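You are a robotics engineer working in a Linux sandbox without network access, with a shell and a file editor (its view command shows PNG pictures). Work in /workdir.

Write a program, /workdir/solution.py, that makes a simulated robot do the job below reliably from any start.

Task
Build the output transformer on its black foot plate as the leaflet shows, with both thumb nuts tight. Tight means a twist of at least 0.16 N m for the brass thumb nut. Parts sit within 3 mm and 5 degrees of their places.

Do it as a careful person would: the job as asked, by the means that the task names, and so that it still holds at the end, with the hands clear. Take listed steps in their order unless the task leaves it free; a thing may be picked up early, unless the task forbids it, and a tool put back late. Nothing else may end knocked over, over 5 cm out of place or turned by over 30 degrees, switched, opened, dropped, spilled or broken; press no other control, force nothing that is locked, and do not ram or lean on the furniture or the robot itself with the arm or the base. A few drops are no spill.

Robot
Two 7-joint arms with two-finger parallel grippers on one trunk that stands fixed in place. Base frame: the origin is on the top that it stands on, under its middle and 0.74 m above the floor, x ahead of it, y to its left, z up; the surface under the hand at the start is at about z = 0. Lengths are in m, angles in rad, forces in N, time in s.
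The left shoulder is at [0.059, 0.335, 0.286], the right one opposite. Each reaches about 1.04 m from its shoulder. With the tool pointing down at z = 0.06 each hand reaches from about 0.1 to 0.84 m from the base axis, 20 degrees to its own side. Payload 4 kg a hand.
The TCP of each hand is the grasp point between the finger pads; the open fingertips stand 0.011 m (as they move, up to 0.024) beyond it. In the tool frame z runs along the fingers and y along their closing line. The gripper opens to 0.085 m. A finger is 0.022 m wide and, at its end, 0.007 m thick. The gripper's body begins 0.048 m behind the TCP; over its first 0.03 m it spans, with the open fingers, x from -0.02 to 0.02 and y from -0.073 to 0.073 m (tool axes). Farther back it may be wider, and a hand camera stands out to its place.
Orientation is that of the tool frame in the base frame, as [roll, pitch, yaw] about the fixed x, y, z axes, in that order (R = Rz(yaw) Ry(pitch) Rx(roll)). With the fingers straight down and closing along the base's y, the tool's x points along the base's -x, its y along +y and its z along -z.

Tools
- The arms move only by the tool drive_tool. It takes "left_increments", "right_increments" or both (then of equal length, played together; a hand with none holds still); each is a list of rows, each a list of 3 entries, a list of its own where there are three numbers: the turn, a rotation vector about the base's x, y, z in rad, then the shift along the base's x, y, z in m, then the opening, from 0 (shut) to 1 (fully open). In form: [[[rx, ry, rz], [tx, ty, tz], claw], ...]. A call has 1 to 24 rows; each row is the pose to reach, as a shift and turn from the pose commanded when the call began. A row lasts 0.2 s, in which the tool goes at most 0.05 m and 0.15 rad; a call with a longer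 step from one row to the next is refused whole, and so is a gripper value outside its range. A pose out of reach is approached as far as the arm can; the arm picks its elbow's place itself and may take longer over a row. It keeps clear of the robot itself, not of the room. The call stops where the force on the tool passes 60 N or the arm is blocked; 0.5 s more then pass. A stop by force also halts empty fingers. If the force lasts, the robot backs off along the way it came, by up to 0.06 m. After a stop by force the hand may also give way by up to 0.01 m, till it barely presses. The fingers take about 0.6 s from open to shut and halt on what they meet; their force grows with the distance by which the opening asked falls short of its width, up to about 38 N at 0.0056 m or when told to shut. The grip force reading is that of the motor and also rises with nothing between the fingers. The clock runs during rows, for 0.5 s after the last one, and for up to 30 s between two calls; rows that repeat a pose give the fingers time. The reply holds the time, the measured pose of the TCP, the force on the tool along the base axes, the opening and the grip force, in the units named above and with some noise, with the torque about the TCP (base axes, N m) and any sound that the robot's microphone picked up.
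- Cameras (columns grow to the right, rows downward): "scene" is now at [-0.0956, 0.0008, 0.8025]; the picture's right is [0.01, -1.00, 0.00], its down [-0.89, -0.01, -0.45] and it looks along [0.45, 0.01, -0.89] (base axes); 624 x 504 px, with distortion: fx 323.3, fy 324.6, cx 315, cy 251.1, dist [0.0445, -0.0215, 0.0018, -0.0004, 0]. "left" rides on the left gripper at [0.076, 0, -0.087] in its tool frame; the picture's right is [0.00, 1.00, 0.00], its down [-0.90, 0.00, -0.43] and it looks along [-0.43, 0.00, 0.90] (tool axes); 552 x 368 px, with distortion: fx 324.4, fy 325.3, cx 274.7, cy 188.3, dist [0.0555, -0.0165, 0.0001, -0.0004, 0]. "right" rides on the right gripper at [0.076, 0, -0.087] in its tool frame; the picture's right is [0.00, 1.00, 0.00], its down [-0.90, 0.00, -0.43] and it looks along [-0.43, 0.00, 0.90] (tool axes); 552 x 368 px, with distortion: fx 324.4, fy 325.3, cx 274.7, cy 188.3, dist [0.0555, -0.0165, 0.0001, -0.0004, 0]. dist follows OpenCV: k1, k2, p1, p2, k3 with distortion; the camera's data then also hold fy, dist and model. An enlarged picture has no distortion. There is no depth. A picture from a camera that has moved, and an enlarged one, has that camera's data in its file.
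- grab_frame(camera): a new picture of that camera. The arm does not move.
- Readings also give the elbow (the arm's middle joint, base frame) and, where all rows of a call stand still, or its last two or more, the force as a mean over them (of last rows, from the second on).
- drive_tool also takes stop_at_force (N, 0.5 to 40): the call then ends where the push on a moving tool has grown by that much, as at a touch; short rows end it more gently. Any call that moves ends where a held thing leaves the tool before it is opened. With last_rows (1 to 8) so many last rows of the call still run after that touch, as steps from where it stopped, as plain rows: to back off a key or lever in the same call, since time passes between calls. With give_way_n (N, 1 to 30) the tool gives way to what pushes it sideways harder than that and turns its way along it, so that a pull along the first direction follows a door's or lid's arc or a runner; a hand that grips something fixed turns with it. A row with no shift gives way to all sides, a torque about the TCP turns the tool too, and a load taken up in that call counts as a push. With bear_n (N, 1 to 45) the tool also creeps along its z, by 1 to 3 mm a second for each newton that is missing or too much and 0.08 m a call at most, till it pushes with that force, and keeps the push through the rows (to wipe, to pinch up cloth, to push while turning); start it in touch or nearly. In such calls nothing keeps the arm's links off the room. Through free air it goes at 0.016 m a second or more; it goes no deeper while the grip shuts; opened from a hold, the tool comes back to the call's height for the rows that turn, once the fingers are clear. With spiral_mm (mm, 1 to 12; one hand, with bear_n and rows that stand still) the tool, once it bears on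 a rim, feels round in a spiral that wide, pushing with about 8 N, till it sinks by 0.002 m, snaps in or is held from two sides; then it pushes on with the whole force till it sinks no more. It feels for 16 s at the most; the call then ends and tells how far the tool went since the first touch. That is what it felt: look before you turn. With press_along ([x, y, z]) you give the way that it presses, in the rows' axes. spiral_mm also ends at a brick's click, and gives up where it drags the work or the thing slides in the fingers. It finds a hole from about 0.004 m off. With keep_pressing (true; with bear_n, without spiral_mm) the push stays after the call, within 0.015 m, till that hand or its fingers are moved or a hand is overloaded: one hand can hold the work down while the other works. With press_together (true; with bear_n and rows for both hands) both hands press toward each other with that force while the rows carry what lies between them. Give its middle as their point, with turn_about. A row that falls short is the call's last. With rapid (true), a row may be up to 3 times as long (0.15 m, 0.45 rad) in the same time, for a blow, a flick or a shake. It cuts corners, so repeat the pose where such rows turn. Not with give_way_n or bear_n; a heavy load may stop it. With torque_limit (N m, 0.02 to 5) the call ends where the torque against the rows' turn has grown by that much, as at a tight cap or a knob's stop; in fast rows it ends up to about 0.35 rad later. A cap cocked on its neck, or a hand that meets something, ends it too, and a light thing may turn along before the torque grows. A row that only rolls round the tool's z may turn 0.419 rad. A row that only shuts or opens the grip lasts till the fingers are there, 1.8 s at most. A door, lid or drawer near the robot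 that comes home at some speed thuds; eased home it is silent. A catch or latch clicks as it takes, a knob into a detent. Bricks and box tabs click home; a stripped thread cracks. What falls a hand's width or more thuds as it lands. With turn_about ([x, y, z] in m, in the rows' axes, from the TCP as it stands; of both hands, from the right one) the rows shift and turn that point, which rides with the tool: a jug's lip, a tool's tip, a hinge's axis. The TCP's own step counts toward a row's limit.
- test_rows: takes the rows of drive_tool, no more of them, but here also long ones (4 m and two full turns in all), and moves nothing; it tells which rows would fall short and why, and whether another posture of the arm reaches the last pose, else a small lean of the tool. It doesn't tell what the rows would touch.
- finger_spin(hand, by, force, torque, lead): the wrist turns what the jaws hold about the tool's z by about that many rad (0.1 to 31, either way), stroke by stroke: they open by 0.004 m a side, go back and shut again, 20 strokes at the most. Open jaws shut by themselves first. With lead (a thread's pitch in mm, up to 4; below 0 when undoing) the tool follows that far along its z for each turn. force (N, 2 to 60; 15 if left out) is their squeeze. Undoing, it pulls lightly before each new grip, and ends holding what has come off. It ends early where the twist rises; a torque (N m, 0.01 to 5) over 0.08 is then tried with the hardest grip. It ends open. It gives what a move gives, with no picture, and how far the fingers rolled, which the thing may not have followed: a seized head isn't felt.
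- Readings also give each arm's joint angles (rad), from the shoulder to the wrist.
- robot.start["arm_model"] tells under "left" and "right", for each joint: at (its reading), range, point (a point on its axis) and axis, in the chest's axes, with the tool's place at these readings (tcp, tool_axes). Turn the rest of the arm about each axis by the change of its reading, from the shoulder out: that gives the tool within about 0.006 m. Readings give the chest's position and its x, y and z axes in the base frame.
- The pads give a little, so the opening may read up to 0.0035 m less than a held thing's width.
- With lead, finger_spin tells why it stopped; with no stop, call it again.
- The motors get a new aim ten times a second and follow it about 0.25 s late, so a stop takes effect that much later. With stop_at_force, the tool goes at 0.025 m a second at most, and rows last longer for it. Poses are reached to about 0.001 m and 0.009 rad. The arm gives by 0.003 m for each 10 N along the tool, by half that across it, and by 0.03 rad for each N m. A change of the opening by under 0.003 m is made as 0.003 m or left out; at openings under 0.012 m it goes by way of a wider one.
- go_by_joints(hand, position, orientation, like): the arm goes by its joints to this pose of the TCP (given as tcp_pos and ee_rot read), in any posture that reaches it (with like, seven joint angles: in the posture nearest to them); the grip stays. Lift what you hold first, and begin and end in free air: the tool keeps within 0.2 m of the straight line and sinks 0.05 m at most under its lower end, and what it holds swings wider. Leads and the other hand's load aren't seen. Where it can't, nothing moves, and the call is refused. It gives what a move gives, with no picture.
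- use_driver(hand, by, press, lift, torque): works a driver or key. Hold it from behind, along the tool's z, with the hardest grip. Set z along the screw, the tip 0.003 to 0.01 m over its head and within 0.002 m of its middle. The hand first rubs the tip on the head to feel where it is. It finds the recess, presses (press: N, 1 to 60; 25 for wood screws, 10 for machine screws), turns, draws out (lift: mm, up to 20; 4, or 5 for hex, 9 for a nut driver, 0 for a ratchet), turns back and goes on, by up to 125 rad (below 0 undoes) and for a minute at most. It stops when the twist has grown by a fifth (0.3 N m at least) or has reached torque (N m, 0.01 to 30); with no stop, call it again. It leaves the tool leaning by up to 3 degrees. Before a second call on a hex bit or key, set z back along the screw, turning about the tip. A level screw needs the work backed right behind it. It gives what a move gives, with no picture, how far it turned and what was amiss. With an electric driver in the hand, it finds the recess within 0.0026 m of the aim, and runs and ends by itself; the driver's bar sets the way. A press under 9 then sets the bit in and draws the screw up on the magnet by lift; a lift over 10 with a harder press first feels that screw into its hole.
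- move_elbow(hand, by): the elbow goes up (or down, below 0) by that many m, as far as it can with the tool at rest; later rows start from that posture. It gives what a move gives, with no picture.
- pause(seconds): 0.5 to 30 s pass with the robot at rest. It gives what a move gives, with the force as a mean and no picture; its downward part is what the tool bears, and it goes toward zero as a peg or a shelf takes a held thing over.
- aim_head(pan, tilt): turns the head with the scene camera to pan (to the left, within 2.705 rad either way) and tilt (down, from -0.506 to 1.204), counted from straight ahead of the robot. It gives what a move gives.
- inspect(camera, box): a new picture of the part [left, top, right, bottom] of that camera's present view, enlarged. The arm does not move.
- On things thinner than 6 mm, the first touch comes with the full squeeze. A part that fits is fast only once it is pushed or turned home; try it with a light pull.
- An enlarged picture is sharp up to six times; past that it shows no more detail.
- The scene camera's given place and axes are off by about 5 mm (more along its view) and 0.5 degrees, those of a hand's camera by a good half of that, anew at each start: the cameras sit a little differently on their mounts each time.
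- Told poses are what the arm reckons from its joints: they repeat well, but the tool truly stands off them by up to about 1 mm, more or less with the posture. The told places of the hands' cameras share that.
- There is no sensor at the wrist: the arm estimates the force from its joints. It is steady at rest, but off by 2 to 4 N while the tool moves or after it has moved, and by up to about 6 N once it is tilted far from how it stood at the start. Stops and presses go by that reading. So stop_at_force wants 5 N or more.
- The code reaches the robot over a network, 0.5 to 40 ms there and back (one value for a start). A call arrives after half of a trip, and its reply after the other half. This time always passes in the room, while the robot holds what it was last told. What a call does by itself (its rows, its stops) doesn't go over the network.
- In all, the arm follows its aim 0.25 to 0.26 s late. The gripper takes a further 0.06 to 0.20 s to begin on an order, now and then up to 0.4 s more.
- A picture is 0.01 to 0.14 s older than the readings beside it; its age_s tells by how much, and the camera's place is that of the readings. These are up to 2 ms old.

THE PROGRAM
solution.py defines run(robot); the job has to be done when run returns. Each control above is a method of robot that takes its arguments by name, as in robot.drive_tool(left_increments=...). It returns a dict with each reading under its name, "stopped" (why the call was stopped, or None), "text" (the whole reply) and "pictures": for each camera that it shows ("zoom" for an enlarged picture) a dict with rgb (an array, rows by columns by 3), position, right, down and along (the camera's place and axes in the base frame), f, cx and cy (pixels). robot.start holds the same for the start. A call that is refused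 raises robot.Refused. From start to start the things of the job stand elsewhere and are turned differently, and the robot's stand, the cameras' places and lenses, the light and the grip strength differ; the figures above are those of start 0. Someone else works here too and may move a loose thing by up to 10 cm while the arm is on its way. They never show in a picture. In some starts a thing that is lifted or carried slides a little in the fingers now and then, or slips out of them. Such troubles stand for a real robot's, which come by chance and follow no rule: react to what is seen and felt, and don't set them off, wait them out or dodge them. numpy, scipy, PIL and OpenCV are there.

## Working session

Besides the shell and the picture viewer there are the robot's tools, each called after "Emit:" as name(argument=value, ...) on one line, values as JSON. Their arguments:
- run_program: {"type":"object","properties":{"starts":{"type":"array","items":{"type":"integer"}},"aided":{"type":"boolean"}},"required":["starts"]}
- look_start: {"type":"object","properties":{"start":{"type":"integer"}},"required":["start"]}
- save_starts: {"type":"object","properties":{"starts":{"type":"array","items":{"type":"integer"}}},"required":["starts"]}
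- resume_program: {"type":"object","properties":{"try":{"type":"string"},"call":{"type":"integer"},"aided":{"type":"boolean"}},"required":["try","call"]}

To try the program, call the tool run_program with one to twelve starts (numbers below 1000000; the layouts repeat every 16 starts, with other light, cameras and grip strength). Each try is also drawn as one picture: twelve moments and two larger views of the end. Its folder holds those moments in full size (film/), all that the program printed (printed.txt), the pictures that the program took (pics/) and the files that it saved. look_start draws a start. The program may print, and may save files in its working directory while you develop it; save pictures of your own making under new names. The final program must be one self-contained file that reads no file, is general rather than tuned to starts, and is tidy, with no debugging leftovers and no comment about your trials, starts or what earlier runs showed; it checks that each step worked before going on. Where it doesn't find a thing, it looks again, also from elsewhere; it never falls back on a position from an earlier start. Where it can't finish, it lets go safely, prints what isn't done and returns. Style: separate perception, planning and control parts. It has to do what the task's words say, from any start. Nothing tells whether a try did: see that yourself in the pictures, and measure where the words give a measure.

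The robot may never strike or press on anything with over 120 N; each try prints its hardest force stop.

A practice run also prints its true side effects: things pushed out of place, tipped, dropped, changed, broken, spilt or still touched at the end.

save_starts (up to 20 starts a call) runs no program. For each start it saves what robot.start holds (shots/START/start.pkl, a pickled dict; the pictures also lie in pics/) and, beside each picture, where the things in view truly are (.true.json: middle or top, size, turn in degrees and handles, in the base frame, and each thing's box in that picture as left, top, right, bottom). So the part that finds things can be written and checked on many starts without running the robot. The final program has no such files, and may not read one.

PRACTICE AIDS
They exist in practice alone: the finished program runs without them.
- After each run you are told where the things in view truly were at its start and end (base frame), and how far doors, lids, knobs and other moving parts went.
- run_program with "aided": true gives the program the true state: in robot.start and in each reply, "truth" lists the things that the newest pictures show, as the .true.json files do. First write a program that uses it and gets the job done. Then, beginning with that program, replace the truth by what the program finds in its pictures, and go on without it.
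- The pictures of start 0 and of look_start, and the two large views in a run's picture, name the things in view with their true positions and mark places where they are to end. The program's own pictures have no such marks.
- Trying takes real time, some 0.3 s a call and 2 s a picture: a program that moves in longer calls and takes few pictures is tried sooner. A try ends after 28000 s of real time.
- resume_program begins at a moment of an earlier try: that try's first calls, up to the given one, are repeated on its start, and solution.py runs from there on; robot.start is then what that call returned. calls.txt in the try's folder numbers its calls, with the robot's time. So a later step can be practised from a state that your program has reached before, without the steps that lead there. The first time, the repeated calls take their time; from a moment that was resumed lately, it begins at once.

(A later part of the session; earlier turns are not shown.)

```bash
cd /workdir && cat /tmp/t5.py; cat dev/rp.py; cat dev/hook.py; cat dev/drop2.py; cat dev/res.py; ls runs/042_start44 runs/042_start54
```

```text
exec(open('/workdir/dev/rp.py').read())
for run,st,kind,k in (('042_start44','state_10_865',SPACER,10),('042_start54','state_7_581',BAR,7)):
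    b=state(run,st); pl=b.planner; w=pl.world; nm=names(w)
    part=[p for p in w.loose if p.kind is kind][0]; seat=w.foot.T@STEPS[k].seat
    B=inverse(w.board.T)
    print(run,(B@part.T)[:3]*[1,1,1,1e3],'leaflet',[(apply(B,l.T[:3,3])*1e3,math.degrees(heading(B@l.T))) for l in w.leaflets])
    skin=apply(part.T,part.shape.skin)
    print(sorted((round((t.shape.distance(apply(inverse(t.T),skin)).min()-t.margin)*1e3,1),nm(t)) for t in w.things(part))[:5])
    t=time.time(); T=list(pl.touches(part)); print(len(T),'touches',time.time()-t,[(round(c,2),a.side,round(math.degrees(tilt_of(tool)))) for c,a,tool in sorted(T,key=lambda i:i[0])[:5]])
    t=time.time(); G=list(pl.drag_goals(part)); print('goals',time.time()-t,[(apply(B,g[:3,3])*1e3).round().tolist() for g in G])
    for g in G[:3]:
        with supposing(part,g): print(pl.choose_grip(part,seat) is not None)
    if kind is SPACER: why(b,part,pl.resting_places(part,True),STEEPEST)
# helpers to load states / recorded fit arguments of a run offline
exec(open('/workdir/dev/common.py').read())
import pickle,os
_CONST = {n: v for n, v in list(globals().items()) if isinstance(v, (Kind, Shape))}
class _U(pickle.Unpickler):
    run=None
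    def persistent_load(self, k):
        if k[0]=='png': return cv2.imdecode(np.frombuffer(k[1],np.uint8),-1)
        if k[0]=='cache': return {}
        if k[0]=='ones': return np.ones(k[1],np.float32)
        return STEPS[k[1]] if k[0] == 'step' else None if k[0] == 'robot' else globals()[k[1]].shape if k[0] == 's' else globals()[k[1]]
def state(run,name):
    f=glob.glob(f'/workdir/runs/{run}*/{name}*.pkl')[0]; u=_U(open(f,'rb')); u.run=run; return u.load()
def args(run,n): return state(run,'args/%03d'%n)
def cpic(run,call):
    d=glob.glob(f'/workdir/runs/{run}*')[0]
    calls=[int(l.split()[0]) for l in open(d+'/calls.txt') if l[0].isdigit() and ('inspect' in l or 'grab' in l)]
    ns=sorted(int(os.path.basename(f).split('_')[0]) for f in glob.glob(d+'/pics/*.png')); ns=[n for n in ns if n]
    return pic(run,ns[calls.index(call)])
def names(w):
    n={id(w.table):'table',id(w.board):'board',id(w.mast):'mast',id(w.clutter):'clutter',id(w.foot):'foot'}
    return lambda t: n.get(id(t)) or (t.kind.name if hasattr(t,'kind') else 'base' if t in w.bases else 'leaflet' if t in w.leaflets else 'stand' if t in w.stands else 'wall')
def hits(pl,tool,opening,part):
    nm=names(pl.world)
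    return sorted({nm(t)+':'+l for t in pl.world.things(part) for l,s,r in (('f',fingers(opening),FINGER_ROOM),('p',PALM,PALM_ROOM)) if collide(s,tool,t.shape,t.T,r+t.margin)})
def why(b,part,goals,lean):
    pl=b.planner; kind=part.kind; c=collections.Counter()
    for cost,R,width in sorted(pl.orientations(part,goals,lean),key=lambda i:i[0]):
        out=[]
        for arm in pl.arms:
            mid=pose(part.T[:3,3]-R[:,2]*(fingertip(width)-kind.depths[0]),R); ready=backed_off(mid,READY)
            if pl.posture(arm,aloft(ready,FULL_OPENING),ready,mid) is None: out.append('reach' if arm.chain.solve(mid) is None else 'links'); continue
            g=list(itertools.islice(pl.grips(arm,part,R,width),1))
            if g: out.append('GRIP place=%s'%(any(pl.placings(arm,g[0][1],part,inverse(g[0][0].tool)@part.T,width,goals,lean,6))))
            else: out.append(hits(pl,shifted(mid,R[:,2]*(kind.depths[-1]-kind.depths[0])),width+5*MM,part)+['rdy']+hits(pl,ready,width,part))
        print('%.2f w%.0f z'%(cost,width*1e3),R[:,2],'x',R[:,0],out)


# ---- development hooks (not part of the final program)
import pickle, time, traceback, os
np.set_printoptions(precision=2, suppress=True, linewidth=200)
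DEV = dict(n=0, fits=[], t0=time.time(), link=None, truth={})
def _draw(view, shape, T, text):
    w = 480; s = w / view.rgb.shape[1]
    im = cv2.resize(np.clip(view.rgb, 0, 255).astype(np.uint8), None, fx=s, fy=s, interpolation=cv2.INTER_AREA)
    if T is not None:
        for u in outline(view, shape, T)[1]:
            cv2.circle(im, tuple(np.round(((u + .5) * s - .5) * 16).astype(int).tolist()), 10, (255, 0, 255), -1, cv2.LINE_AA, 4)
    cv2.putText(im, text, (2, 12), 0, .42, (0, 0, 0), 3); cv2.putText(im, text, (2, 12), 0, .42, (255, 255, 255), 1)
    os.makedirs('fits', exist_ok=True); cv2.imwrite('fits/%03d.jpg' % DEV['n'], im[..., ::-1]); DEV['n'] += 1
import builtins
def say(*a):
    with open('log.txt', 'a') as f: builtins.print('%6.1f' % DEV['link'].readings['t'], *a, file=f)
def print(*a, **k):
    say(*a)
    if not str(a[0]).startswith(' '): builtins.print(*[str(x)[:110] for x in a])
_depth = [0]
def _wrap_fit(name, get):
    f = globals()[name]
    def g(*a, **k):
        _depth[0] += 1; t = time.time()
        try: r = f(*a, **k)
        finally: _depth[0] -= 1
        if not _depth[0]:
            shape, T0, views = get(a)
            n0 = DEV['n']; os.makedirs('args', exist_ok=True)
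            with open('args/%03d.pkl' % n0, 'wb') as fh: _P(fh).dump((name, a, k, r))
            for v in views[:4]: _draw(v, shape, T0 if r is None else r.T, '%d %s q%.2f' % (DEV['n'], name, -1 if r is None else r.quality))
            if r is None: say('  ', name, '#%d' % n0, None)
            else: say('  ', name, '#%d' % n0, 'q%.2f' % r.quality + ('' if r.merit is None else ' m%.2f' % r.merit), 'at', r.T[:3, 3] * 1e3, 'moved', difference(r.T, T0) * 1e3, '%.1fs' % (time.time() - t))
        return r
    globals()[name] = g
_wrap_fit('refine', lambda a: (a[0], a[1], a[2]))
_wrap_fit('locate', lambda a: (a[0], a[1][len(a[1]) // 2], a[2]))
_wrap_fit('follow', lambda a: (a[0].shape, a[1], a[2][:1]))
_wrap_fit('find_known', lambda a: (a[0], a[1], a[2]))
_wrap_fit('find_near_seat', lambda a: (a[0].shape, a[1], a[2]))
_wrap_fit('find_on_stack', lambda a: (a[0].shape, a[2].foot.T, a[1]))
_pick = pick_out
def pick_out(sights, world, *a):
    _depth[0] += 1; t = time.time(); before = list(world.loose)
    try: _pick(sights, world, *a)
    finally: _depth[0] -= 1
    say('   pick_out', a[:2], len(sights), '%.1fs' % (time.time() - t), [(p.kind.name, (p.T[:3, 3] * 1e3).round().tolist(), round(math.degrees(math.acos(min(1, p.T[2, 2]))))) for p in world.loose if p not in before], 'missing', [k.name for k in world.missing()])
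_forget = forget_moved
def forget_moved(views, world):
    _depth[0] += 1; before = list(world.loose)
    try: _forget(views, world)
    finally: _depth[0] -= 1
    say('   forgot', [(p.kind.name, (p.T[:3, 3] * 1e3).round().tolist()) for p in before if p not in world.loose])
_wrap_fit('find_in_hand', lambda a: (a[0].shape, a[1], a[2]))
_call = Link.call
def _logged(self, name, **k):
    DEV['link'] = self; DEV['calls'] = DEV.get('calls', 0) + 1
    q0 = self.readings.get(str(k.get('hand')) + '_joint angles')
    try: r = _call(self, name, **k)
    except Setback:
        say('   REFUSED', name, q0, {a: np.array(b) for a, b in k.items()}); DEV['calls'] -= 1; raise
    if name == 'finger_spin': say('   SPIN', k['hand'][0], 'q3,7', np.array(q0)[[2, 6]], '->', np.array(r[k['hand'] + '_joint angles'])[[2, 6]], 'elbow', np.array(r[k['hand'] + '_elbow']), 'strokes', r['strokes'], r['fingers rolled'], np.array(r[k['hand'] + '_tcp_pos']) * 1e3, r['stopped'] or '')
    for t in r.get('truth', []): DEV['truth'][(t['name'], tuple(t['centre']))] = t
    if name in ('drive_tool', 'go_by_joints', 'finger_spin'):
        h = k.get('hand') or ('left' if 'left_increments' in k else 'right')
        opts = {a: b for a, b in k.items() if a in ('stop_at_force', 'bear_n', 'spiral_mm')}
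        if name != 'finger_spin' and r['stopped'] or opts or VERBOSE or (name == 'drive_tool' and abs(r[h + '_joint angles'][2]) > .7):
            say('     [%d]' % DEV['calls'], name, h[0], opts or '', np.array(r[h + '_tcp_pos']) * 1e3, 'F', r[h + '_ft_force'], 'w', r[h + '_grip_width'], np.array(r[h + '_joint angles']) if VERBOSE or abs(r[h + '_joint angles'][2]) > .25 else 'q3 %.2f' % r[h + '_joint angles'][2], r['stopped'] or '')
    return r
Link.call = _logged
_plan = Planner.plan
def _plan_logged(self, arms, part, goals, lean, shunned):
    t = time.time(); g = _plan(self, arms, part, goals, lean, shunned)
    say('   plan', part.kind.name, len(goals), None if g is None else (g.arm.side, 'cost %.2f' % g.cost, 'tilt %.0f' % math.degrees(tilt_of(g.tool)), 'yaw %.0f' % math.degrees(heading(g.tool)), 'open %.0f' % (g.opening * 1e3), (inverse(g.tool) @ part.T)[:3, 3] * 1e3), '%.1fs' % (time.time() - t))
    return g
Planner.plan = _plan_logged
_init = Setback.__init__
def _setback(self, *a):
    _init(self, *a); say('!! SETBACK', *a)
Setback.__init__ = _setback
VERBOSE = False
_CONST = {n: v for n, v in list(globals().items()) if isinstance(v, (Kind, Shape))}
View.__copy__ = lambda self: (lambda v: (v.__dict__.update(self.__dict__), v)[1])(View.__new__(View))
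class _P(pickle.Pickler):
    def persistent_id(self, o):
        if isinstance(o, Step): return ('step', STEPS.index(o))
        if isinstance(o, (Kind, Shape)):
            for n, v in _CONST.items():
                if v is o: return ('c', n)
                if isinstance(v, Kind) and v.shape is o: return ('s', n)
        if o is DEV['link'].robot: return ('robot', '')
        if isinstance(o, np.ndarray) and o.dtype == np.uint8 and o.ndim == 3 and o.shape[2] == 3 and o.shape[0] > 300: return ('png', cv2.imencode('.png', o)[1].tobytes())
        if isinstance(o, np.ndarray) and o.dtype == np.uint8 and o.ndim == 2 and o.shape[0] > 300: return ('png', cv2.imencode('.png', o.astype(np.uint8))[1].tobytes())
        if isinstance(o, type) and globals().get(o.__name__) is o and o.__module__ == Kind.__module__: return ('t', o.__name__)
class _U(pickle.Unpickler):
    def persistent_load(self, k):
        if k[0] == 'png': return cv2.imdecode(np.frombuffer(k[1], np.uint8), -1)
        return STEPS[k[1]] if k[0] == 'step' else DEV['robot'] if k[0] == 'robot' else globals()[k[1]].shape if k[0] == 's' else globals()[k[1]]
def save_state(b, tag):
    with open('state_%s_%d.pkl' % (tag, DEV['calls']), 'wb') as f: _P(f).dump(b)
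def load_state(robot, path):
    DEV['robot'] = robot; b = _U(open(path, 'rb')).load(); b.world.__dict__.setdefault('lost_at', []); DEV['link'] = b.pilot.link; b.pilot.link.readings = robot.start; DEV['calls'] = int(path[:-4].split('_')[-1])
    return b

def _staged(name):
    f = getattr(Builder, name)
    def g(self, *a):
        tag = STEPS.index(a[0]) if a else 14
        say('STEP', tag, a[0].kind.name if a else name, DEV['calls']); save_state(self, tag)
        return f(self, *a)
    setattr(Builder, name, g)
_staged('advance'); _staged('fasten')
_run = run
RESUME = None
def run(robot):
    try:
        if RESUME and robot.start['t'] > 0:
            DEV['robot'] = robot
            b = load_state(robot, min(RESUME, key=lambda p: abs(_U(open(p, 'rb')).load().pilot.link.readings['t'] - robot.start['t'])))
            try: b.build()
            except Setback as e: print('gave up', e)
            b.stand_down()
        else: _run(robot)
    except Exception:
        say(traceback.format_exc()); print(traceback.format_exc().splitlines()[-1])
    import resource; print('real %.0f s, %d MB' % (time.time() - DEV['t0'], resource.getrusage(0).ru_maxrss / 1024))
_build = Builder.build
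def _build_logged(self):
    try: _build(self)
    except Setback: raise
    except Exception: say(traceback.format_exc()); raise
Builder.build = _build_logged
def _after(cls, name, tell):
    f = getattr(cls, name)
    def g(self, *a):
        r = f(self, *a); say('  ', name, *tell(self, r, *a)); return r
    setattr(cls, name, g)
_after(Fastening, 'measure', lambda s, r: ['gap %.2f' % (s.gap * 1e3)])
_after(Fastening, 'spin', lambda s, r, turns, *a: ['%.1f' % turns, a, r])
_after(Fastening, 'tighten', lambda s, r: ['sank %.2f' % (r * 1e3), s.tight])
_after(Builder, 'aim', lambda s, r, arm, entry: [difference(entry, arm.tool @ arm.load.T) * 1e3])

# ---- practice: let go of parts on purpose after the lift or on the way, to try the recovery
START = int(os.getcwd().rsplit('start', 1)[1].split('_')[0].split('/')[0])
_rng = np.random.default_rng(START)
DROPS = set(_rng.choice(14, 4, replace=False).tolist())
_build_in = Builder.build_in
def _dropping(self, arm, step, feel):
    if STEPS.index(step) not in DROPS: return _build_in(self, arm, step, feel)
    DROPS.remove(STEPS.index(step)); part = arm.load
    share = 0 if _rng.random() < 0.65 else _rng.random()
    way = (self.world.foot.T - arm.tool)[:3, 3] * [1, 1, 0] * share
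    for _ in range(10):
        tip = rot(EZ * _rng.uniform(0, 6.3)) @ EX * _rng.uniform(0, 0.45)
        tool = aloft(pose(arm.tool[:3, 3] + way, rot(tip) @ arm.tool[:3, :3]), arm.opening, part)
        if self.planner.posture(arm, tool) is not None and self.planner.hand_clear(tool, 0.06, load=part, extra=0.01) and self.planner.route(arm, tool):
            self.pilot.travel(arm, tool); break
    arm.set_jaws(arm.load_width + 0.02); self.pilot.link.call('pause', seconds=1); arm.set_jaws(0)
    print('DROP', part.kind.name, '%.1f' % share)
    self.recover(); self.tries = 0
    class _Dropped(Setback): pass
    raise _Dropped('')
Builder.build_in = _dropping
_print = print
def print(*a, **k):
    if a[0] != 'Setback: ': _print(*[str(x).replace('arm stopped short: stopped', '')[:70] for x in a])
RESUME=['/workdir/runs/034_start3/state_8_403.pkl','/workdir/runs/034_start11/state_8_418.pkl','/workdir/runs/034_start5/state_11_682.pkl','/workdir/runs/034_start12/state_11_644.pkl']
runs/042_start44:
args
calls.txt
film
film.png
fits
log.txt
pics
printed.txt
solution.py
state_0_63.pkl
state_0_82.pkl
state_10_639.pkl
state_10_657.pkl
state_10_701.pkl
state_10_725.pkl
state_10_732.pkl
state_10_739.pkl
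state_10_746.pkl
state_10_753.pkl
state_10_760.pkl
state_10_767.pkl
state_10_774.pkl
state_10_781.pkl
state_10_788.pkl
state_10_795.pkl
state_10_802.pkl
state_10_809.pkl
state_10_816.pkl
state_10_823.pkl
state_10_830.pkl
state_10_837.pkl
state_10_844.pkl
state_10_851.pkl
state_10_858.pkl
state_10_865.pkl
state_1_117.pkl
state_1_134.pkl
state_2_179.pkl
state_3_215.pkl
state_3_233.pkl
state_4_280.pkl
state_4_304.pkl
state_5_339.pkl
state_6_373.pkl
state_6_386.pkl
state_6_424.pkl
state_7_459.pkl
state_7_476.pkl
state_7_507.pkl
state_7_527.pkl
state_8_561.pkl
state_9_603.pkl

runs/042_start54:
args
calls.txt
film
film.png
fits
log.txt
pics
printed.txt
solution.py
state_0_62.pkl
state_1_98.pkl
state_2_132.pkl
state_2_151.pkl
state_3_197.pkl
state_3_214.pkl
state_3_238.pkl
state_4_272.pkl
state_5_308.pkl
state_6_352.pkl
state_7_386.pkl
state_7_404.pkl
state_7_434.pkl
state_7_441.pkl
state_7_448.pkl
state_7_455.pkl
state_7_462.pkl
state_7_469.pkl
state_7_476.pkl
state_7_483.pkl
state_7_490.pkl
state_7_497.pkl
state_7_504.pkl
state_7_511.pkl
state_7_518.pkl
state_7_525.pkl
state_7_532.pkl
state_7_539.pkl
state_7_546.pkl
state_7_553.pkl
state_7_560.pkl
state_7_567.pkl
state_7_574.pkl
state_7_581.pkl
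```

```bash
cd /workdir && cat src/20_models.py src/35_world.py
```

```text
# ======================================================================================
# Models of the kit, the bench and the hand (slabs and depths in mm)
# ======================================================================================

STUD_X = 58
STUD_TOP = 118
PINS_X = range(-35, 36, 14)
PITCH = 1.0 * MM
LIP_HEIGHT = 6 * MM
BOARD_TOP = 9

# The foot plate's frame lies on the table under its middle, x along the line of the studs.
FOOT = Shape(
    [Slab(150, 70, 9, 15)]
    + [Slab(94.8, 5, 15, 20, y=s * 14.9) for s in SIDES] + [Slab(5, 24.8, 15, 20, x=s * 44.9) for s in SIDES]
    + [Slab(126, 13, 9, 15, y=s * 41.5, outlined=False) for s in SIDES]
    + [Slab(13, 46, 9, 15, x=s * 81.5, outlined=False) for s in SIDES]
    + [cylinder(11, 15, 20, x=s * STUD_X, outlined=False) for s in SIDES]
    + [cylinder(5.85, 20, STUD_TOP - 2, x=s * STUD_X, rims=()) for s in SIDES]
    + [cylinder(3.9, STUD_TOP - 2, STUD_TOP, x=s * STUD_X, rims=(1,)) for s in SIDES], step=2.5)

# The kit board's frame lies on the table under its middle, x to the right and y away from the robot.
BOARD = Shape([Slab(620, 280, 0, BOARD_TOP)], step=8)
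BOARD_BULK = Shape([Slab(619, 279, 0, BOARD_TOP - 1.5, outlined=False)], step=100)
FOOT_POCKET = pose([0, -60 * MM, 0])
BEYOND_MAT = Shape([Slab(76, 76, 0, 20, x=-415, y=-110), cylinder(36, 0, 66, x=-415, y=-110),
                    Slab(600, 1200, 0, 135, x=-785), Slab(270, 1200, 0, 45, x=520)], step=20)
WALL = Shape([Slab(400, 3000, 0, 2000, x=860, outlined=False)], step=500)

LEAFLET = Shape([Slab(420, 297, -2, 0, y=148.5), Slab(420, 20, -16, -2, y=10, outlined=False)], step=10)
LEAFLET_LEAN, LEAFLET_FOOT = 1.035, 13 * MM
TABLE = Shape([Slab(3000, 3000, -100, 0, outlined=False)], step=500)
MAST_FOOT = Shape([Slab(140, 52, 0, 110, x=2), cylinder(104, 0, 20)], step=10)
MAST = Shape([*MAST_FOOT.solids, Slab(70, 50, 110, 650, x=-10)], step=10)
ARM_FOOT = Shape([cylinder(94, 0, 290)], step=10)
ARM_BASE = Shape([*ARM_FOOT.solids, cylinder(130, 220, 350)], step=10)

UPRIGHT, ON_END, ON_SIDE, INVERTED = np.eye(3), rot(EY * math.pi / 2), rot(EX * math.pi / 2), rot(EX * math.pi)

# Colours as log(red / green), log(green / blue) and how far they may stray with the light.
GREY, RED, YELLOW, BROWN = (0.03, 0.1, 0.27), (0.95, 0.15, 0.45), (0.25, 1.1, 0.5), (0.44, 0.3, 0.28)


class Kind:
    """A sort of part. Its frame lies in its middle, x along its length and z up as it is built in.

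    closings: the axes along which the jaws can close on it
    depths:   the most and the least that the fingertips may reach past its middle
    rests:    the ways it can lie, each with the number of quarter turns that then stand it upright
    lean:     how far the tool may lean while it is built in
    clarity:  the share of its edges that a good picture shows
    marks:    of a plate, what tells one of its faces from the other
    """

    def __init__(self, name, colour, shape, closings, depths, rests,
                 lean=0.3, two_faced=True, turned=False, clarity=0.9, marks=None):
        self.name, self.colour, self.shape, self.closings, self.rests = name, colour, shape, closings, rests
        self.depths = np.linspace(*depths, min(7, 1 + round((depths[0] - depths[1]) / 1.5))) * MM
        self.lean, self.turned, self.clarity, self.marks = lean, turned, clarity, marks
        self.size = shape.high - shape.low
        spins = [rot(EZ * a) for a in np.radians(np.arange(0, 360, 15 if turned else 180))]
        faces = [UPRIGHT, INVERTED] if two_faced else [UPRIGHT]
        self.symmetries = [pose(rotation=spin @ face) for face in faces for spin in spins]

    def turns_left(self, T):
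        """How many quarter turns a part that lies like this is from upright."""
        ups = np.array([S[:3, :3].T @ T[2, :3] for S in self.symmetries])
        return max(self.rests, key=lambda rest: (ups @ rest[0][2]).max())[1]

    def nearest(self, T, other):
        """Of the poses that look the same as T, the one most like another."""
        alike = max((T @ S for S in self.symmetries), key=lambda P: np.trace(P[:3, :3].T @ other[:3, :3]))
        return pose(T[:3, 3], swing(other[:3, 2], alike[:3, 2]) @ other[:3, :3]) if self.turned else alike

    def squared(self, rotation, normal=EZ):
        """The nearest orientation in which it lies flat against a surface with that normal."""
        up = normal @ rotation
        axis = np.eye(3)[np.abs(up).argmax()]
        if self.turned and not axis[2]:
            axis = unit(up * [1, 1, 0])
        return swing(rotation @ axis * np.sign(axis @ up), normal) @ rotation

    def height(self, rotation):
        """How high its middle lies over a level surface."""
        return float(-(self.shape.skin @ rotation[2]).min())


BOBBIN = Shape([Slab(54, 48, 4, 5.5, 5), Slab(52, 46, -4, 4, 5, outlined=False), Slab(54, 48, -5.5, -4, 5)],
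               [Slab(29.2, 25.2, -5.5, 5.5)])
STUD_HOLES = [cylinder(6.9, -2, 2, x=s * STUD_X) for s in SIDES]
INNER_LIPS = Shape([Slab(80, 33.5, -8, -2, outlined=False)], [Slab(90, 26.5, -8, -2, rims=(-1,))])
PIN_HEADS = Shape([cylinder(4.2, 7.6, 8, x=x, rims=(1,)) for x in PINS_X], step=1.5)

CORE = Kind("core", GREY,
            Shape([Slab(84, 24, -28, -14), Slab(28, 24, -14, 28)] + [Slab(14, 24, -14, 28, x=s * 35) for s in SIDES]),
            (EY, EZ), (4, -14), [(UPRIGHT, 0), (ON_END, 1), (ON_SIDE, 2), (INVERTED, 2)], two_faced=False)
WASHER = Kind("washer", GREY, Shape([Slab(54, 48, -1, 1, 5)], [Slab(29.2, 25.2, -1, 1)]),
              (EY, EX), (5, -0.6), [(UPRIGHT, 0)], clarity=0.84)
RED_COIL, YELLOW_COIL = (Kind(name, colour, BOBBIN, (EY, EX), (4, -2), [(UPRIGHT, 0), (ON_END, 1), (ON_SIDE, 1)], clarity=0.75)
                         for name, colour in (("red coil", RED), ("yellow coil", YELLOW)))
BAR = Kind("core bar", GREY, Shape([Slab(84, 24, -7, 7)]), (EY, EZ), (5, -4), [(UPRIGHT, 0), (ON_END, 1), (ON_SIDE, 2)])
CLAMP = Kind("clamp", GREY,
             Shape([Slab(140, 34, -2, 2, 3)], STUD_HOLES, 2.5, ribs=[Slab(80, 3.5, -8, -2, y=s * 15, rims=(-1,)) for s in SIDES]),
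             (EY,), (6.5, 2), [(UPRIGHT, 0)], two_faced=False, clarity=0.85, marks=INNER_LIPS)
SPACER = Kind("spacer", GREY, Shape([cylinder(14, -8, 8)], [cylinder(6.8, -8, 8)], 1.0),
              (EY,), (6, -1.5), [(UPRIGHT, 0), (ON_SIDE, 1)], turned=True)
TERMINAL = Kind("terminal board", BROWN,
                Shape([Slab(140, 36, -2, 2, 3)] + [cylinder(5, 2, 8, x=x, outlined=False) for x in PINS_X], STUD_HOLES, 2.5),
                (EY,), (7.5, 0.4), [(UPRIGHT, 0)], two_faced=False, marks=PIN_HEADS)
NUT = Kind("thumb nut", YELLOW, Shape([cylinder(23.2, -3, 7), cylinder(14, -7, -3)], [cylinder(6.5, -7, 7)], 1.2, 0.45),
           (EY,), (6, -1.5), [(UPRIGHT, 0), (ON_SIDE, 1), (INVERTED, 2)],
           lean=0.05, two_faced=False, turned=True, clarity=0.8)
NUT_FACE = np.vstack([cylinder(d, 7, 7).rim(1.5 * MM)[0] for d in (12.5, 14, 15.5, 17)])  # plain, unlike its underside
SPIN_DEPTHS = np.array([-1, -2.5]) * MM  # for turning a nut, with the fingertips clear of the terminal pins

# The wooden stands on the kit board: what each is for, its shape and its place.
STANDS = ([(WASHER, Shape([Slab(50, 34, BOARD_TOP, 23)]), pose([0.262, y, 0])) for y in (-0.085, 0, 0.085)]
          + [(kind, Shape([Slab(90, 18, BOARD_TOP, 23)]), pose([x, 0.075, 0])) for kind, x in ((CLAMP, -0.09), (TERMINAL, 0.09))])


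class Step:
    """A step of the leaflet: the part, its middle over the foot plate, and the top of what it is slid on to."""

    def __init__(self, kind, height, guide_top, x=0):
        self.kind = kind
        self.seat = pose([x * MM, 0, height * MM])
        self.travel = max(0.0, (guide_top - height) * MM - kind.shape.low[2]) if guide_top else 0.0
        self.tolerance = np.array([1.6, 1.0, 3, 50, 50, 25] if kind is BAR else [2.4, 2.4, 3, 70, 70, 70]) / 1000

    @property
    def landmarks(self):
        """Groups of points to look at when aiming, in the foot plate's frame."""
        if self.kind in (SPACER, NUT):
            return [self.seat[:3, 3] * EX + grid([0], [0], [STUD_TOP - 20, STUD_TOP]) * MM]
        if self.kind in (CLAMP, TERMINAL):
            return [grid([s * STUD_X], [0], [STUD_TOP - 20, STUD_TOP]) * MM for s in SIDES]
        if self.kind is CORE:
            return [grid([-STUD_X, STUD_X], [-25, 25], [15, 20]) * MM]
        if self.kind is BAR:
            return [grid([-STUD_X, STUD_X], [-15, 15], [60, STUD_TOP]) * MM]
        return [grid([-42, 42], [-12, 12], [50, 71]) * MM]

    def admits(self, seat, T):
        """Whether a part at the pose T counts as being in its seat."""
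        off = inverse(seat) @ self.kind.nearest(T, seat)
        return bool((np.abs(difference(off, np.eye(4))) < self.tolerance).all())


STEPS = [Step(CORE, 43, 20),
         Step(WASHER, 30.1, 71), Step(RED_COIL, 36.9, 71),
         Step(WASHER, 43.5, 71), Step(YELLOW_COIL, 50.2, 71),
         Step(WASHER, 56.8, 71), Step(RED_COIL, 63.5, 71),
         Step(BAR, 78, None), Step(CLAMP, 87, STUD_TOP),
         *(Step(SPACER, 97, STUD_TOP, s * STUD_X) for s in SIDES),
         Step(TERMINAL, 107, STUD_TOP),
         *(Step(NUT, 116, STUD_TOP, s * STUD_X) for s in SIDES)]

FULL_OPENING = 0.085
PAD_WIDTH = 22 * MM
PAD_GIVE = 2 * MM  # a held part's edges that sink into the pads can't be seen
PALM = Shape([Slab(40, 146, -95, -47), cylinder(76, -140, -93), Slab(24, 40, -122, -79, x=-42),
              Slab(37, 32, -116, -79, x=80), Slab(125, 90, -175, -138, 20, x=18)], step=6)


def fingertip(opening):
    """How far the fingertips stand beyond the TCP: they swing on an arc as they close."""
    return (24.6 - 55 * (1 - math.sqrt(1 - ((opening / MM / 2 - 4.5) / 57.15) ** 2))) * MM


@functools.cache
def _fingers(opening_mm):
    half, tip = opening_mm / 2, fingertip(opening_mm * MM) / MM
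    slabs = [Slab(PAD_WIDTH / MM, 7, tip - 37.5, tip, y=s * (half + 3.5)) for s in SIDES]
    slabs += [Slab(15, 6, tip - 38, tip - 6, y=s * (half + 10)) for s in SIDES]
    slabs += [Slab(36, 32, -47, tip - 37.5, y=s * (half + 16)) for s in SIDES]
    return Shape(slabs, step=3)


def fingers(opening):
    return _fingers(round(min(opening, FULL_OPENING) / MM))


# ======================================================================================
# Perception: where the parts are
# ======================================================================================

LOOSE = spread(0.01, 0.006, 0.15, 0.2)
KNOWN = spread(2 * MM, 1.5 * MM, 0.003, 0.01)
HELD = np.array([2.5 * MM, 1.2 * MM, 2.5 * MM, 0.015, 0.1, 0.015])
CERTAIN, SURE, LIKELY, POSSIBLE = 0.97, 0.88, 0.72, 0.55  # grades of merit


class Thing:
    """Something with a place, and the room to be left round it."""

    def __init__(self, shape, T, margin=0.0):
        self.shape, self.T, self.margin = shape, T, margin


class Part(Thing):
    def __init__(self, kind, T, doubtful=False):
        super().__init__(kind.shape, T, 1.5 * MM)
        self.kind, self.doubtful, self.failed_grips = kind, doubtful, []


class World:
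    """What has been seen of the bench. The foot plate comes first among the things that are built."""

    def __init__(self, shoulders):
        self.table, self.mast = Thing(TABLE, pose()), Thing(MAST, pose(), 0.015)
        self.bases = [Thing(ARM_BASE, pose(shoulder * [1, 1, 0]), 0.015) for shoulder in shoulders]
        self.board = self.foot = self.clutter = None
        self.surfaces, self.furniture = [self.table], [self.mast]
        self.leaflets, self.stands, self.loose, self.built = [], [], [], []
        self.lost_at = []  # where parts have gone missing since the last search

    def furnish(self, board, leaflets):
        self.board, self.clutter = Thing(BOARD, board), Thing(BEYOND_MAT, board)
        self.surfaces = [self.table, self.board]
        self.stands = [Thing(shape, board @ T) for _, shape, T in STANDS]
        self.leaflets = [Thing(LEAFLET, T, 4 * MM) for T in leaflets]
        self.furniture = [self.mast, self.clutter, Thing(WALL, board, 0.02), *self.leaflets]

    def things(self, besides=None):
        everything = self.surfaces + self.furniture + self.bases + self.stands + self.built + self.loose
        return [thing for thing in everything if thing is not besides]

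    def blockers(self, besides=None):
        """The shapes that can hide something from a camera."""
        movable = [(thing.shape, thing.T) for thing in self.built + self.loose + self.leaflets if thing is not besides]
        return movable + [(BOARD_BULK, self.board.T), (MAST_FOOT, self.mast.T)] + [(ARM_FOOT, base.T) for base in self.bases]

    def missing(self):
        """How many parts of each kind are neither built in nor known to lie anywhere."""
        known = collections.Counter(part.kind for part in self.built[1:] + self.loose)
        return collections.Counter(step.kind for step in STEPS) - known

    def beyond_board(self, points):
        """How far points lie beyond the board's rim; negative on the board."""
        return BOARD.solids[0].side_distance(apply(inverse(self.board.T), points))

    def outward(self, point):
        """The way off the board across the rim that is nearest to a point."""
        local = apply(inverse(self.board.T), point)
        axis = int((np.abs(local[:2]) - BOARD.high[:2]).argmax())
        return self.board.T[:3, axis] * math.copysign(1, local[axis])

    def ground(self, point):
        """The height of the board or the table under a point."""
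        return BOARD_TOP * MM if self.beyond_board(point) < 0 else 0.0

    def sunk(self, points):
        """How deep the deepest of the points lies in the table or the board; negative if all are above them."""
        return float(((self.beyond_board(points) < -1 * MM) * BOARD_TOP * MM - points[:, 2]).max())

    def gap(self, kind, points):
        """How far the points of a part are from the nearest thing of another kind that could bear them."""
        bearers = self.surfaces + self.stands + self.built + [part for part in self.loose if part.kind is not kind]
        return min(thing.shape.distance(apply(inverse(thing.T), points)).min() for thing in bearers)

    def floor(self, point):
        """The height of the uppermost fixed surface under a point."""
        tops = [thing.T[2, 3] + solid.centre[2] + solid.half[2] * thing.T[2, 2] for thing in self.stands + self.built
                for solid in thing.shape.solids if solid.side_distance(apply(inverse(thing.T), point)) < 0]
        return max(tops, default=self.ground(point))

    def rest(self, kind, R, point):
        """The pose of a part that lies over a point. On a stand, the clamp's lips hang down beside it."""
        floor = self.floor(point)
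        if kind is CLAMP and R[2, 2] > 0.9 and floor > self.ground(point):
            return pose([*point[:2], floor + CLAMP.shape.high[2]], R)
        return lying(kind, R, point, floor)


@functools.cache
def attitudes(kind, thoroughness):
    """Orientations to look for: 0 upright, 1 every way in which the part can lie level, 2 any way at all."""
    rests = [rest for rest, _ in kind.rests[:None if thoroughness else 1]]
    step = np.clip(4.5 * MM / kind.shape.reach, 0.06, 0.3) * (1.5 if thoroughness == 2 else 1)
    if thoroughness == 2:
        ups = unit(grid(*[[-1, -0.4, 0, 0.4, 1]] * 3))
        rests = [swing(up + 1e-6 * EX, EZ) for up in ups if norm(up) > 0.5 and (up[2] > 0 or len(kind.rests) > 1)]
    found = []
    for rest in rests:
        alike = np.array([rest @ S[:3, :3] for S in kind.symmetries])
        if all((alike[:, 2] @ other[2]).max() < 0.95 for other, _ in found):
            period = 2 * math.pi / (np.abs(alike[:, 2] - rest[2]).max(axis=1) < 0.01).sum()
            found.append((rest, np.arange(0, period, step) if period > 1 else [0.0]))
    return [rot(EZ * spin) @ rest for rest, spins in found for spin in spins]


def lying(kind, R, point, floor):
    return pose([*point[:2], floor + kind.height(R)], R)


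def level_poses(kind, point, world):
    return [world.rest(kind, R, point) for R in attitudes(kind, 1)]


def slanting_poses(kind, point, world):
    """Ways in which a part with its middle over that point can lie with one side up on the board's rim."""
    beyond, outward = world.beyond_board(point), world.outward(point)
    poses = []
    for R in attitudes(kind, 1):
        reach = float((kind.shape.skin @ R.T @ outward).max())
        if -0.012 < beyond < reach + 0.012:
            for run in (1.8 * reach, 1.1 * reach):
                slope = math.asin(min(BOARD_TOP * MM / run, 0.8))
                poses.append(lying(kind, rot(np.cross(EZ, outward) * slope) @ R, point, 0))
    return poses


def share_shown(shape, T, view):
    """The share of a shape's edges that are within the picture and not behind anything known."""
    return len(outline(view, shape, T)[0]) / max(1, len(outline(view, shape, T, use_blockers=False)[0]))


def share_marked(shape, T, points, view):
    """The share of some points of a shape at which the picture shows an edge though the shape has none."""
    pixels, scale = view.project(points), view.scale(T[:3, 3])
    edges, k = outline(view, shape, T, use_blockers=False)[1], max(1, round(0.6 * MM * scale))
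    plain = np.linalg.norm(pixels[:, None] - edges, axis=2).min(axis=1, initial=np.inf) > max(2 * MM * scale, 3)
    x, y = np.round(pixels[plain & view.frames(pixels, k + 1)]).astype(int).T
    image = view.smoothed(max(0.8, 0.3 * MM * scale))
    slope = np.hypot((image[y, x + k] - image[y, x - k]).mean(axis=1), (image[y + k, x] - image[y - k, x]).mean(axis=1))
    return (slope > 20).sum() / max(len(slope), 30)


def merit(kind, fit, view):
    """About 1 for a right fit; less where few edges bear it out, little of the part shows or its faces look wrong."""
    points = apply(fit.T, kind.shape.inside)
    shown = points[~view.blocked(points)]
    colours = view.colours(shown)
    colours = colours[~glaring(colours)]
    off_colour = np.median(stray(colours, kind.colour)) - 1 if len(colours) > 0.1 * len(points) else 0.0
    if kind is NUT:
        face = apply(fit.T, NUT_FACE[~NUT.shape.hides(NUT_FACE, apply(inverse(fit.T), view.eye))])
        marked = min(0.3, 2 * share_marked(NUT.shape, fit.T, face[~view.blocked(face)], view))
    else:
        marked = 0.0 if kind.turned or kind.marks else share_marked(kind.shape, fit.T, shown[:200], view) - 0.12
    support = fit.quality / kind.clarity * min(1.0, share_shown(kind.shape, fit.T, view) / 0.6)
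    return support - 0.5 * max(0.0, off_colour) - max(0.0, marked)


def faced(kind, fit, believed, view):
    """The fit of a plate with its lips or pins on the side that the picture shows; in doubt, as was believed."""
    if kind.marks:
        away, toward = sorted((fit.T, fit.T @ pose(rotation=INVERTED)),
                              key=lambda T: apply(inverse(T), view.eye)[2] * kind.marks.high[2])
        shown = refine(kind.marks, toward, [view], KNOWN, 1.5 * MM).quality
        fit.T = toward if shown > (0.3 if toward[:3, 2] @ believed[:3, 2] > 0 else 0.6) else away
    return fit


def settled(kind, fit, views, world):
    """The fit again with the part resting on the bench, and level if the pictures allow that."""
    view, up, R = views[0], fit.T[2, :3], kind.squared(fit.T[:3, :3])
    sunk = world.sunk(apply(fit.T, kind.shape.skin))
    options = [(fit.T[:3, :3], fit.T[2, 3] + sunk, 0.15)] if sunk > 1 * MM or len(views) == 1 else []
    if angle_between(R[2], up) < 0.05 + 1.5 * MM / kind.shape.reach + 0.3 * (len(views) == 1):
        options = [(R, world.rest(kind, R, fit.T[:3, 3])[2, 3], 0.003), (R, fit.T[2, 3], 0.003)][:1 + (sunk < 0)] + options
    for R, height, tip in options:
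        if abs(height - fit.T[2, 3]) < 0.03 * view.depth(fit.T[:3, 3]):
            start = pose(view.on_plane(view.project(fit.T[:3, 3]), height), R)
            again = refine(kind.shape, start, views, spread(5 * MM, 0.6 * MM, tip, 0.1), 1.5 * MM)
            if again.quality > fit.quality - (0.12 if sunk > 2 * MM else 0.05):
                again.T[2, 3] = height if tip < 0.01 else again.T[2, 3]
                return again
    return fit


def follow(kind, T, views, world, reach=0.015, thoroughness=2):
    """Find a part near a pose; the newest picture comes first. None if it isn't there."""
    point, cell = T[:3, 3], np.clip(kind.shape.reach / 25, 0.7 * MM, 1.5 * MM)
    stages = [lambda: [nudged(T, np.r_[0, 0, 0, EZ * a]) for a in (0, -0.1, 0.1)],
              lambda: level_poses(kind, point, world),
              lambda: slanting_poses(kind, point, world),
              lambda: [pose(point, R) for R in attitudes(kind, 2)]]

    def worth(fit):
        skin = apply(fit.T, kind.shape.skin)
        amiss = max(world.sunk(skin), world.gap(kind, skin) - 0.01) / views[0].depth(point)
        return merit(kind, fit, views[0]) - 8 * max(0.0, amiss - 0.02)

    best, to_beat = None, POSSIBLE
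    for stage in stages[:4 if kind.turned else (1, 3, 4)[thoroughness]]:
        fits = candidates(kind.shape, stage(), views, LOOSE, reach, cell, 7, colour=kind.colour)
        fit = max((faced(kind, fit, T, views[0]) for fit in fits), key=worth, default=None)
        if fit is not None and worth(fit) > to_beat:
            best, to_beat = fit, worth(fit) + 0.03
        if to_beat > CERTAIN and not kind.turned:
            break
    if best is not None:
        best = settled(kind, best, views, world)
        best.T, best.merit = kind.nearest(best.T, T), worth(best)
    return best


def find_in_hand(kind, expected, views):
    """Find a held part in pictures reckoned in the tool's frame. It may have slid or swung between the pads."""
    expected = pose(expected[:3, 3], kind.squared(expected[:3, :3], EY))
    best = refine(kind.shape, expected, views, HELD, 2.0 * MM)
    shifts = np.vstack([grid((-2.5, 0, 2.5), [0], (-2.5, 0, 2.5)), grid([0], (-1.2, 1.2), [0])]) * MM
    others = [refine(kind.shape, shifted(expected, shift), views, HELD, 1.2 * MM) for shift in shifts]
    if max(fit.quality for fit in [best, *others]) < 0.78:
        pivot = pose(EZ * (fingertip(kind.size[1]) - 4 * MM))
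        guesses = [shifted(pivot @ turn(EY * a) @ inverse(pivot) @ expected, EZ * z * MM)
                   for a in np.radians(np.arange(-48, 49, 4)) for z in (-3, 0, 3, 6, 10)]
        others += candidates(kind.shape, guesses, views, HELD, 0.012, keep=6)
    return max([best, *others], key=lambda fit: fit.quality + 0.06 * (fit is best) - 10 * norm(difference(fit.T, expected)[:3]))


def find_near_seat(kind, seat, views):
    """Find a part that may have stuck on the way to its seat, or lies askew; None if it isn't there."""
    tips = [np.zeros(3)] + [a * seat[:3, axis] for axis in (0, 1) for a in (-0.4, -0.2, 0.2, 0.4)]
    guesses = [nudged(seat, np.r_[EZ * z * MM, tip + EZ * spin]) for z in range(0, 41, 4) for tip in tips
               for spin in ((0,) if kind.turned else (-0.12, 0, 0.12))]
    fit = locate(kind.shape, guesses, views, LOOSE, 0.02, keep=8, colour=kind.colour)
    return fit if fit is not None and merit(kind, fit, views[0]) > LIKELY else None


def find_known(shape, T, views):
    """Find something that is within a millimetre or two of a pose. Little of it may show, so steps are short."""
    shifts = np.vstack([np.zeros(3), *(side * np.diag([1.2, 1.2, 2.0]) * MM for side in SIDES)])
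    fits = [refine(shape, shifted(T, shift), views, KNOWN, 1.0 * MM) for shift in shifts]
    fits.append(refine(shape, T, views, KNOWN, 2.5 * MM))
    return max(fits, key=lambda fit: fit.quality - 30 * norm(fit.T[:3, 3] - T[:3, 3]))
```

```bash
cd /workdir && sed -i '/if kind is SPACER: why/d' /tmp/t5.py && timeout 500 python /tmp/t5.py; grep -n "STEP\|SETBACK" runs/042_start44/log.txt | sed -n '18,40p'; grep -n "STEP\|SETBACK" runs/042_start54/log.txt | sed -n '10,26p'; ls runs/042_start54/pics | tail -5; ls runs/042_start44/pics | tail -5
```

```text
042_start44 [[ -0.03  -1.     0.03 144.35]
 [  0.     0.03   1.   158.26]
 [ -1.     0.03   0.     6.78]] leaflet [(array([  1.19, 170.59,  15.56]), -0.5472642359740891), (array([-592.6 ,  116.81,   12.38]), -0.4464328222647275)]
[(np.float64(-0.0), 'table'), (np.float64(0.5), 'leaflet'), (np.float64(4.4), 'thumb nut'), (np.float64(10.1), 'board'), (np.float64(57.6), 'terminal board')]
0 touches 0.5747475624084473 []
goals 0.0832357406616211 [[254.0, 158.0, 7.0], [284.0, 158.0, 7.0], [172.0, 147.0, 7.0], [314.0, 158.0, 7.0], [224.0, 158.0, 7.0], [194.0, 158.0, 7.0]]
True
True
True
042_start54 [[  -1.     -0.     -0.01 -161.12]
 [   0.01    0.     -1.    173.6 ]
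 [   0.     -1.     -0.     11.86]] leaflet [(array([ 15.84, 172.82,  16.02]), -0.6791181259250251), (array([-595.07,  114.61,   15.1 ]), -0.30391493480246107)]
[(np.float64(-6.5), 'leaflet'), (np.float64(-0.1), 'table'), (np.float64(26.3), 'board'), (np.float64(74.1), 'clamp'), (np.float64(82.3), 'stand')]
0 touches 0.41165804862976074 []
goals 0.09430480003356934 [[-96.0, 147.0, 12.0], [-150.0, 146.0, 12.0], [-124.0, 158.0, 12.0], [-182.0, 152.0, 12.0], [-226.0, 147.0, 12.0]]
False
False
False
265: 697.9 !! SETBACK 
266: 698.6 STEP 7 core bar 476
284: 757.0 STEP 7 core bar 507
297: 794.8 STEP 7 core bar 527
315: 827.6 STEP 8 clamp 561
333: 869.4 STEP 9 spacer 603
350: 911.5 STEP 10 spacer 639
359: 935.7 !! SETBACK 
360: 936.5 STEP 10 spacer 657
387:1022.1 !! SETBACK the spacer isn't where it was seen
389:1023.5 STEP 10 spacer 701
406:1055.5 !! SETBACK there is no way to grip the spacer
408:1062.4 STEP 10 spacer 725
418:1070.0 !! SETBACK there is no way to grip the spacer
420:1076.2 STEP 10 spacer 732
430:1083.8 !! SETBACK there is no way to grip the spacer
432:1090.0 STEP 10 spacer 739
442:1098.0 !! SETBACK there is no way to grip the spacer
444:1104.6 STEP 10 spacer 746
454:1112.5 !! SETBACK there is no way to grip the spacer
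456:1119.0 STEP 10 spacer 753
466:1126.6 !! SETBACK there is no way to grip the spacer
468:1133.0 STEP 10 spacer 760
142: 377.1 STEP 3 washer 238
159: 413.2 STEP 4 yellow coil 272
176: 457.6 STEP 5 washer 308
197: 510.9 STEP 6 red coil 352
214: 550.2 STEP 7 core bar 386
226: 574.3 !! SETBACK 
227: 575.0 STEP 7 core bar 404
246: 613.6 !! SETBACK there is no way to grip the core bar
248: 618.2 STEP 7 core bar 434
258: 624.5 !! SETBACK there is no way to grip the core bar
260: 627.5 STEP 7 core bar 441
270: 632.6 !! SETBACK there is no way to grip the core bar
272: 635.7 STEP 7 core bar 448
282: 640.6 !! SETBACK there is no way to grip the core bar
284: 643.5 STEP 7 core bar 455
294: 648.3 !! SETBACK there is no way to grip the core bar
296: 651.3 STEP 7 core bar 462
620_zoom.png
625_zoom.json
625_zoom.png
627_zoom.json
627_zoom.png
917_zoom.png
922_zoom.json
922_zoom.png
924_zoom.json
924_zoom.png
```

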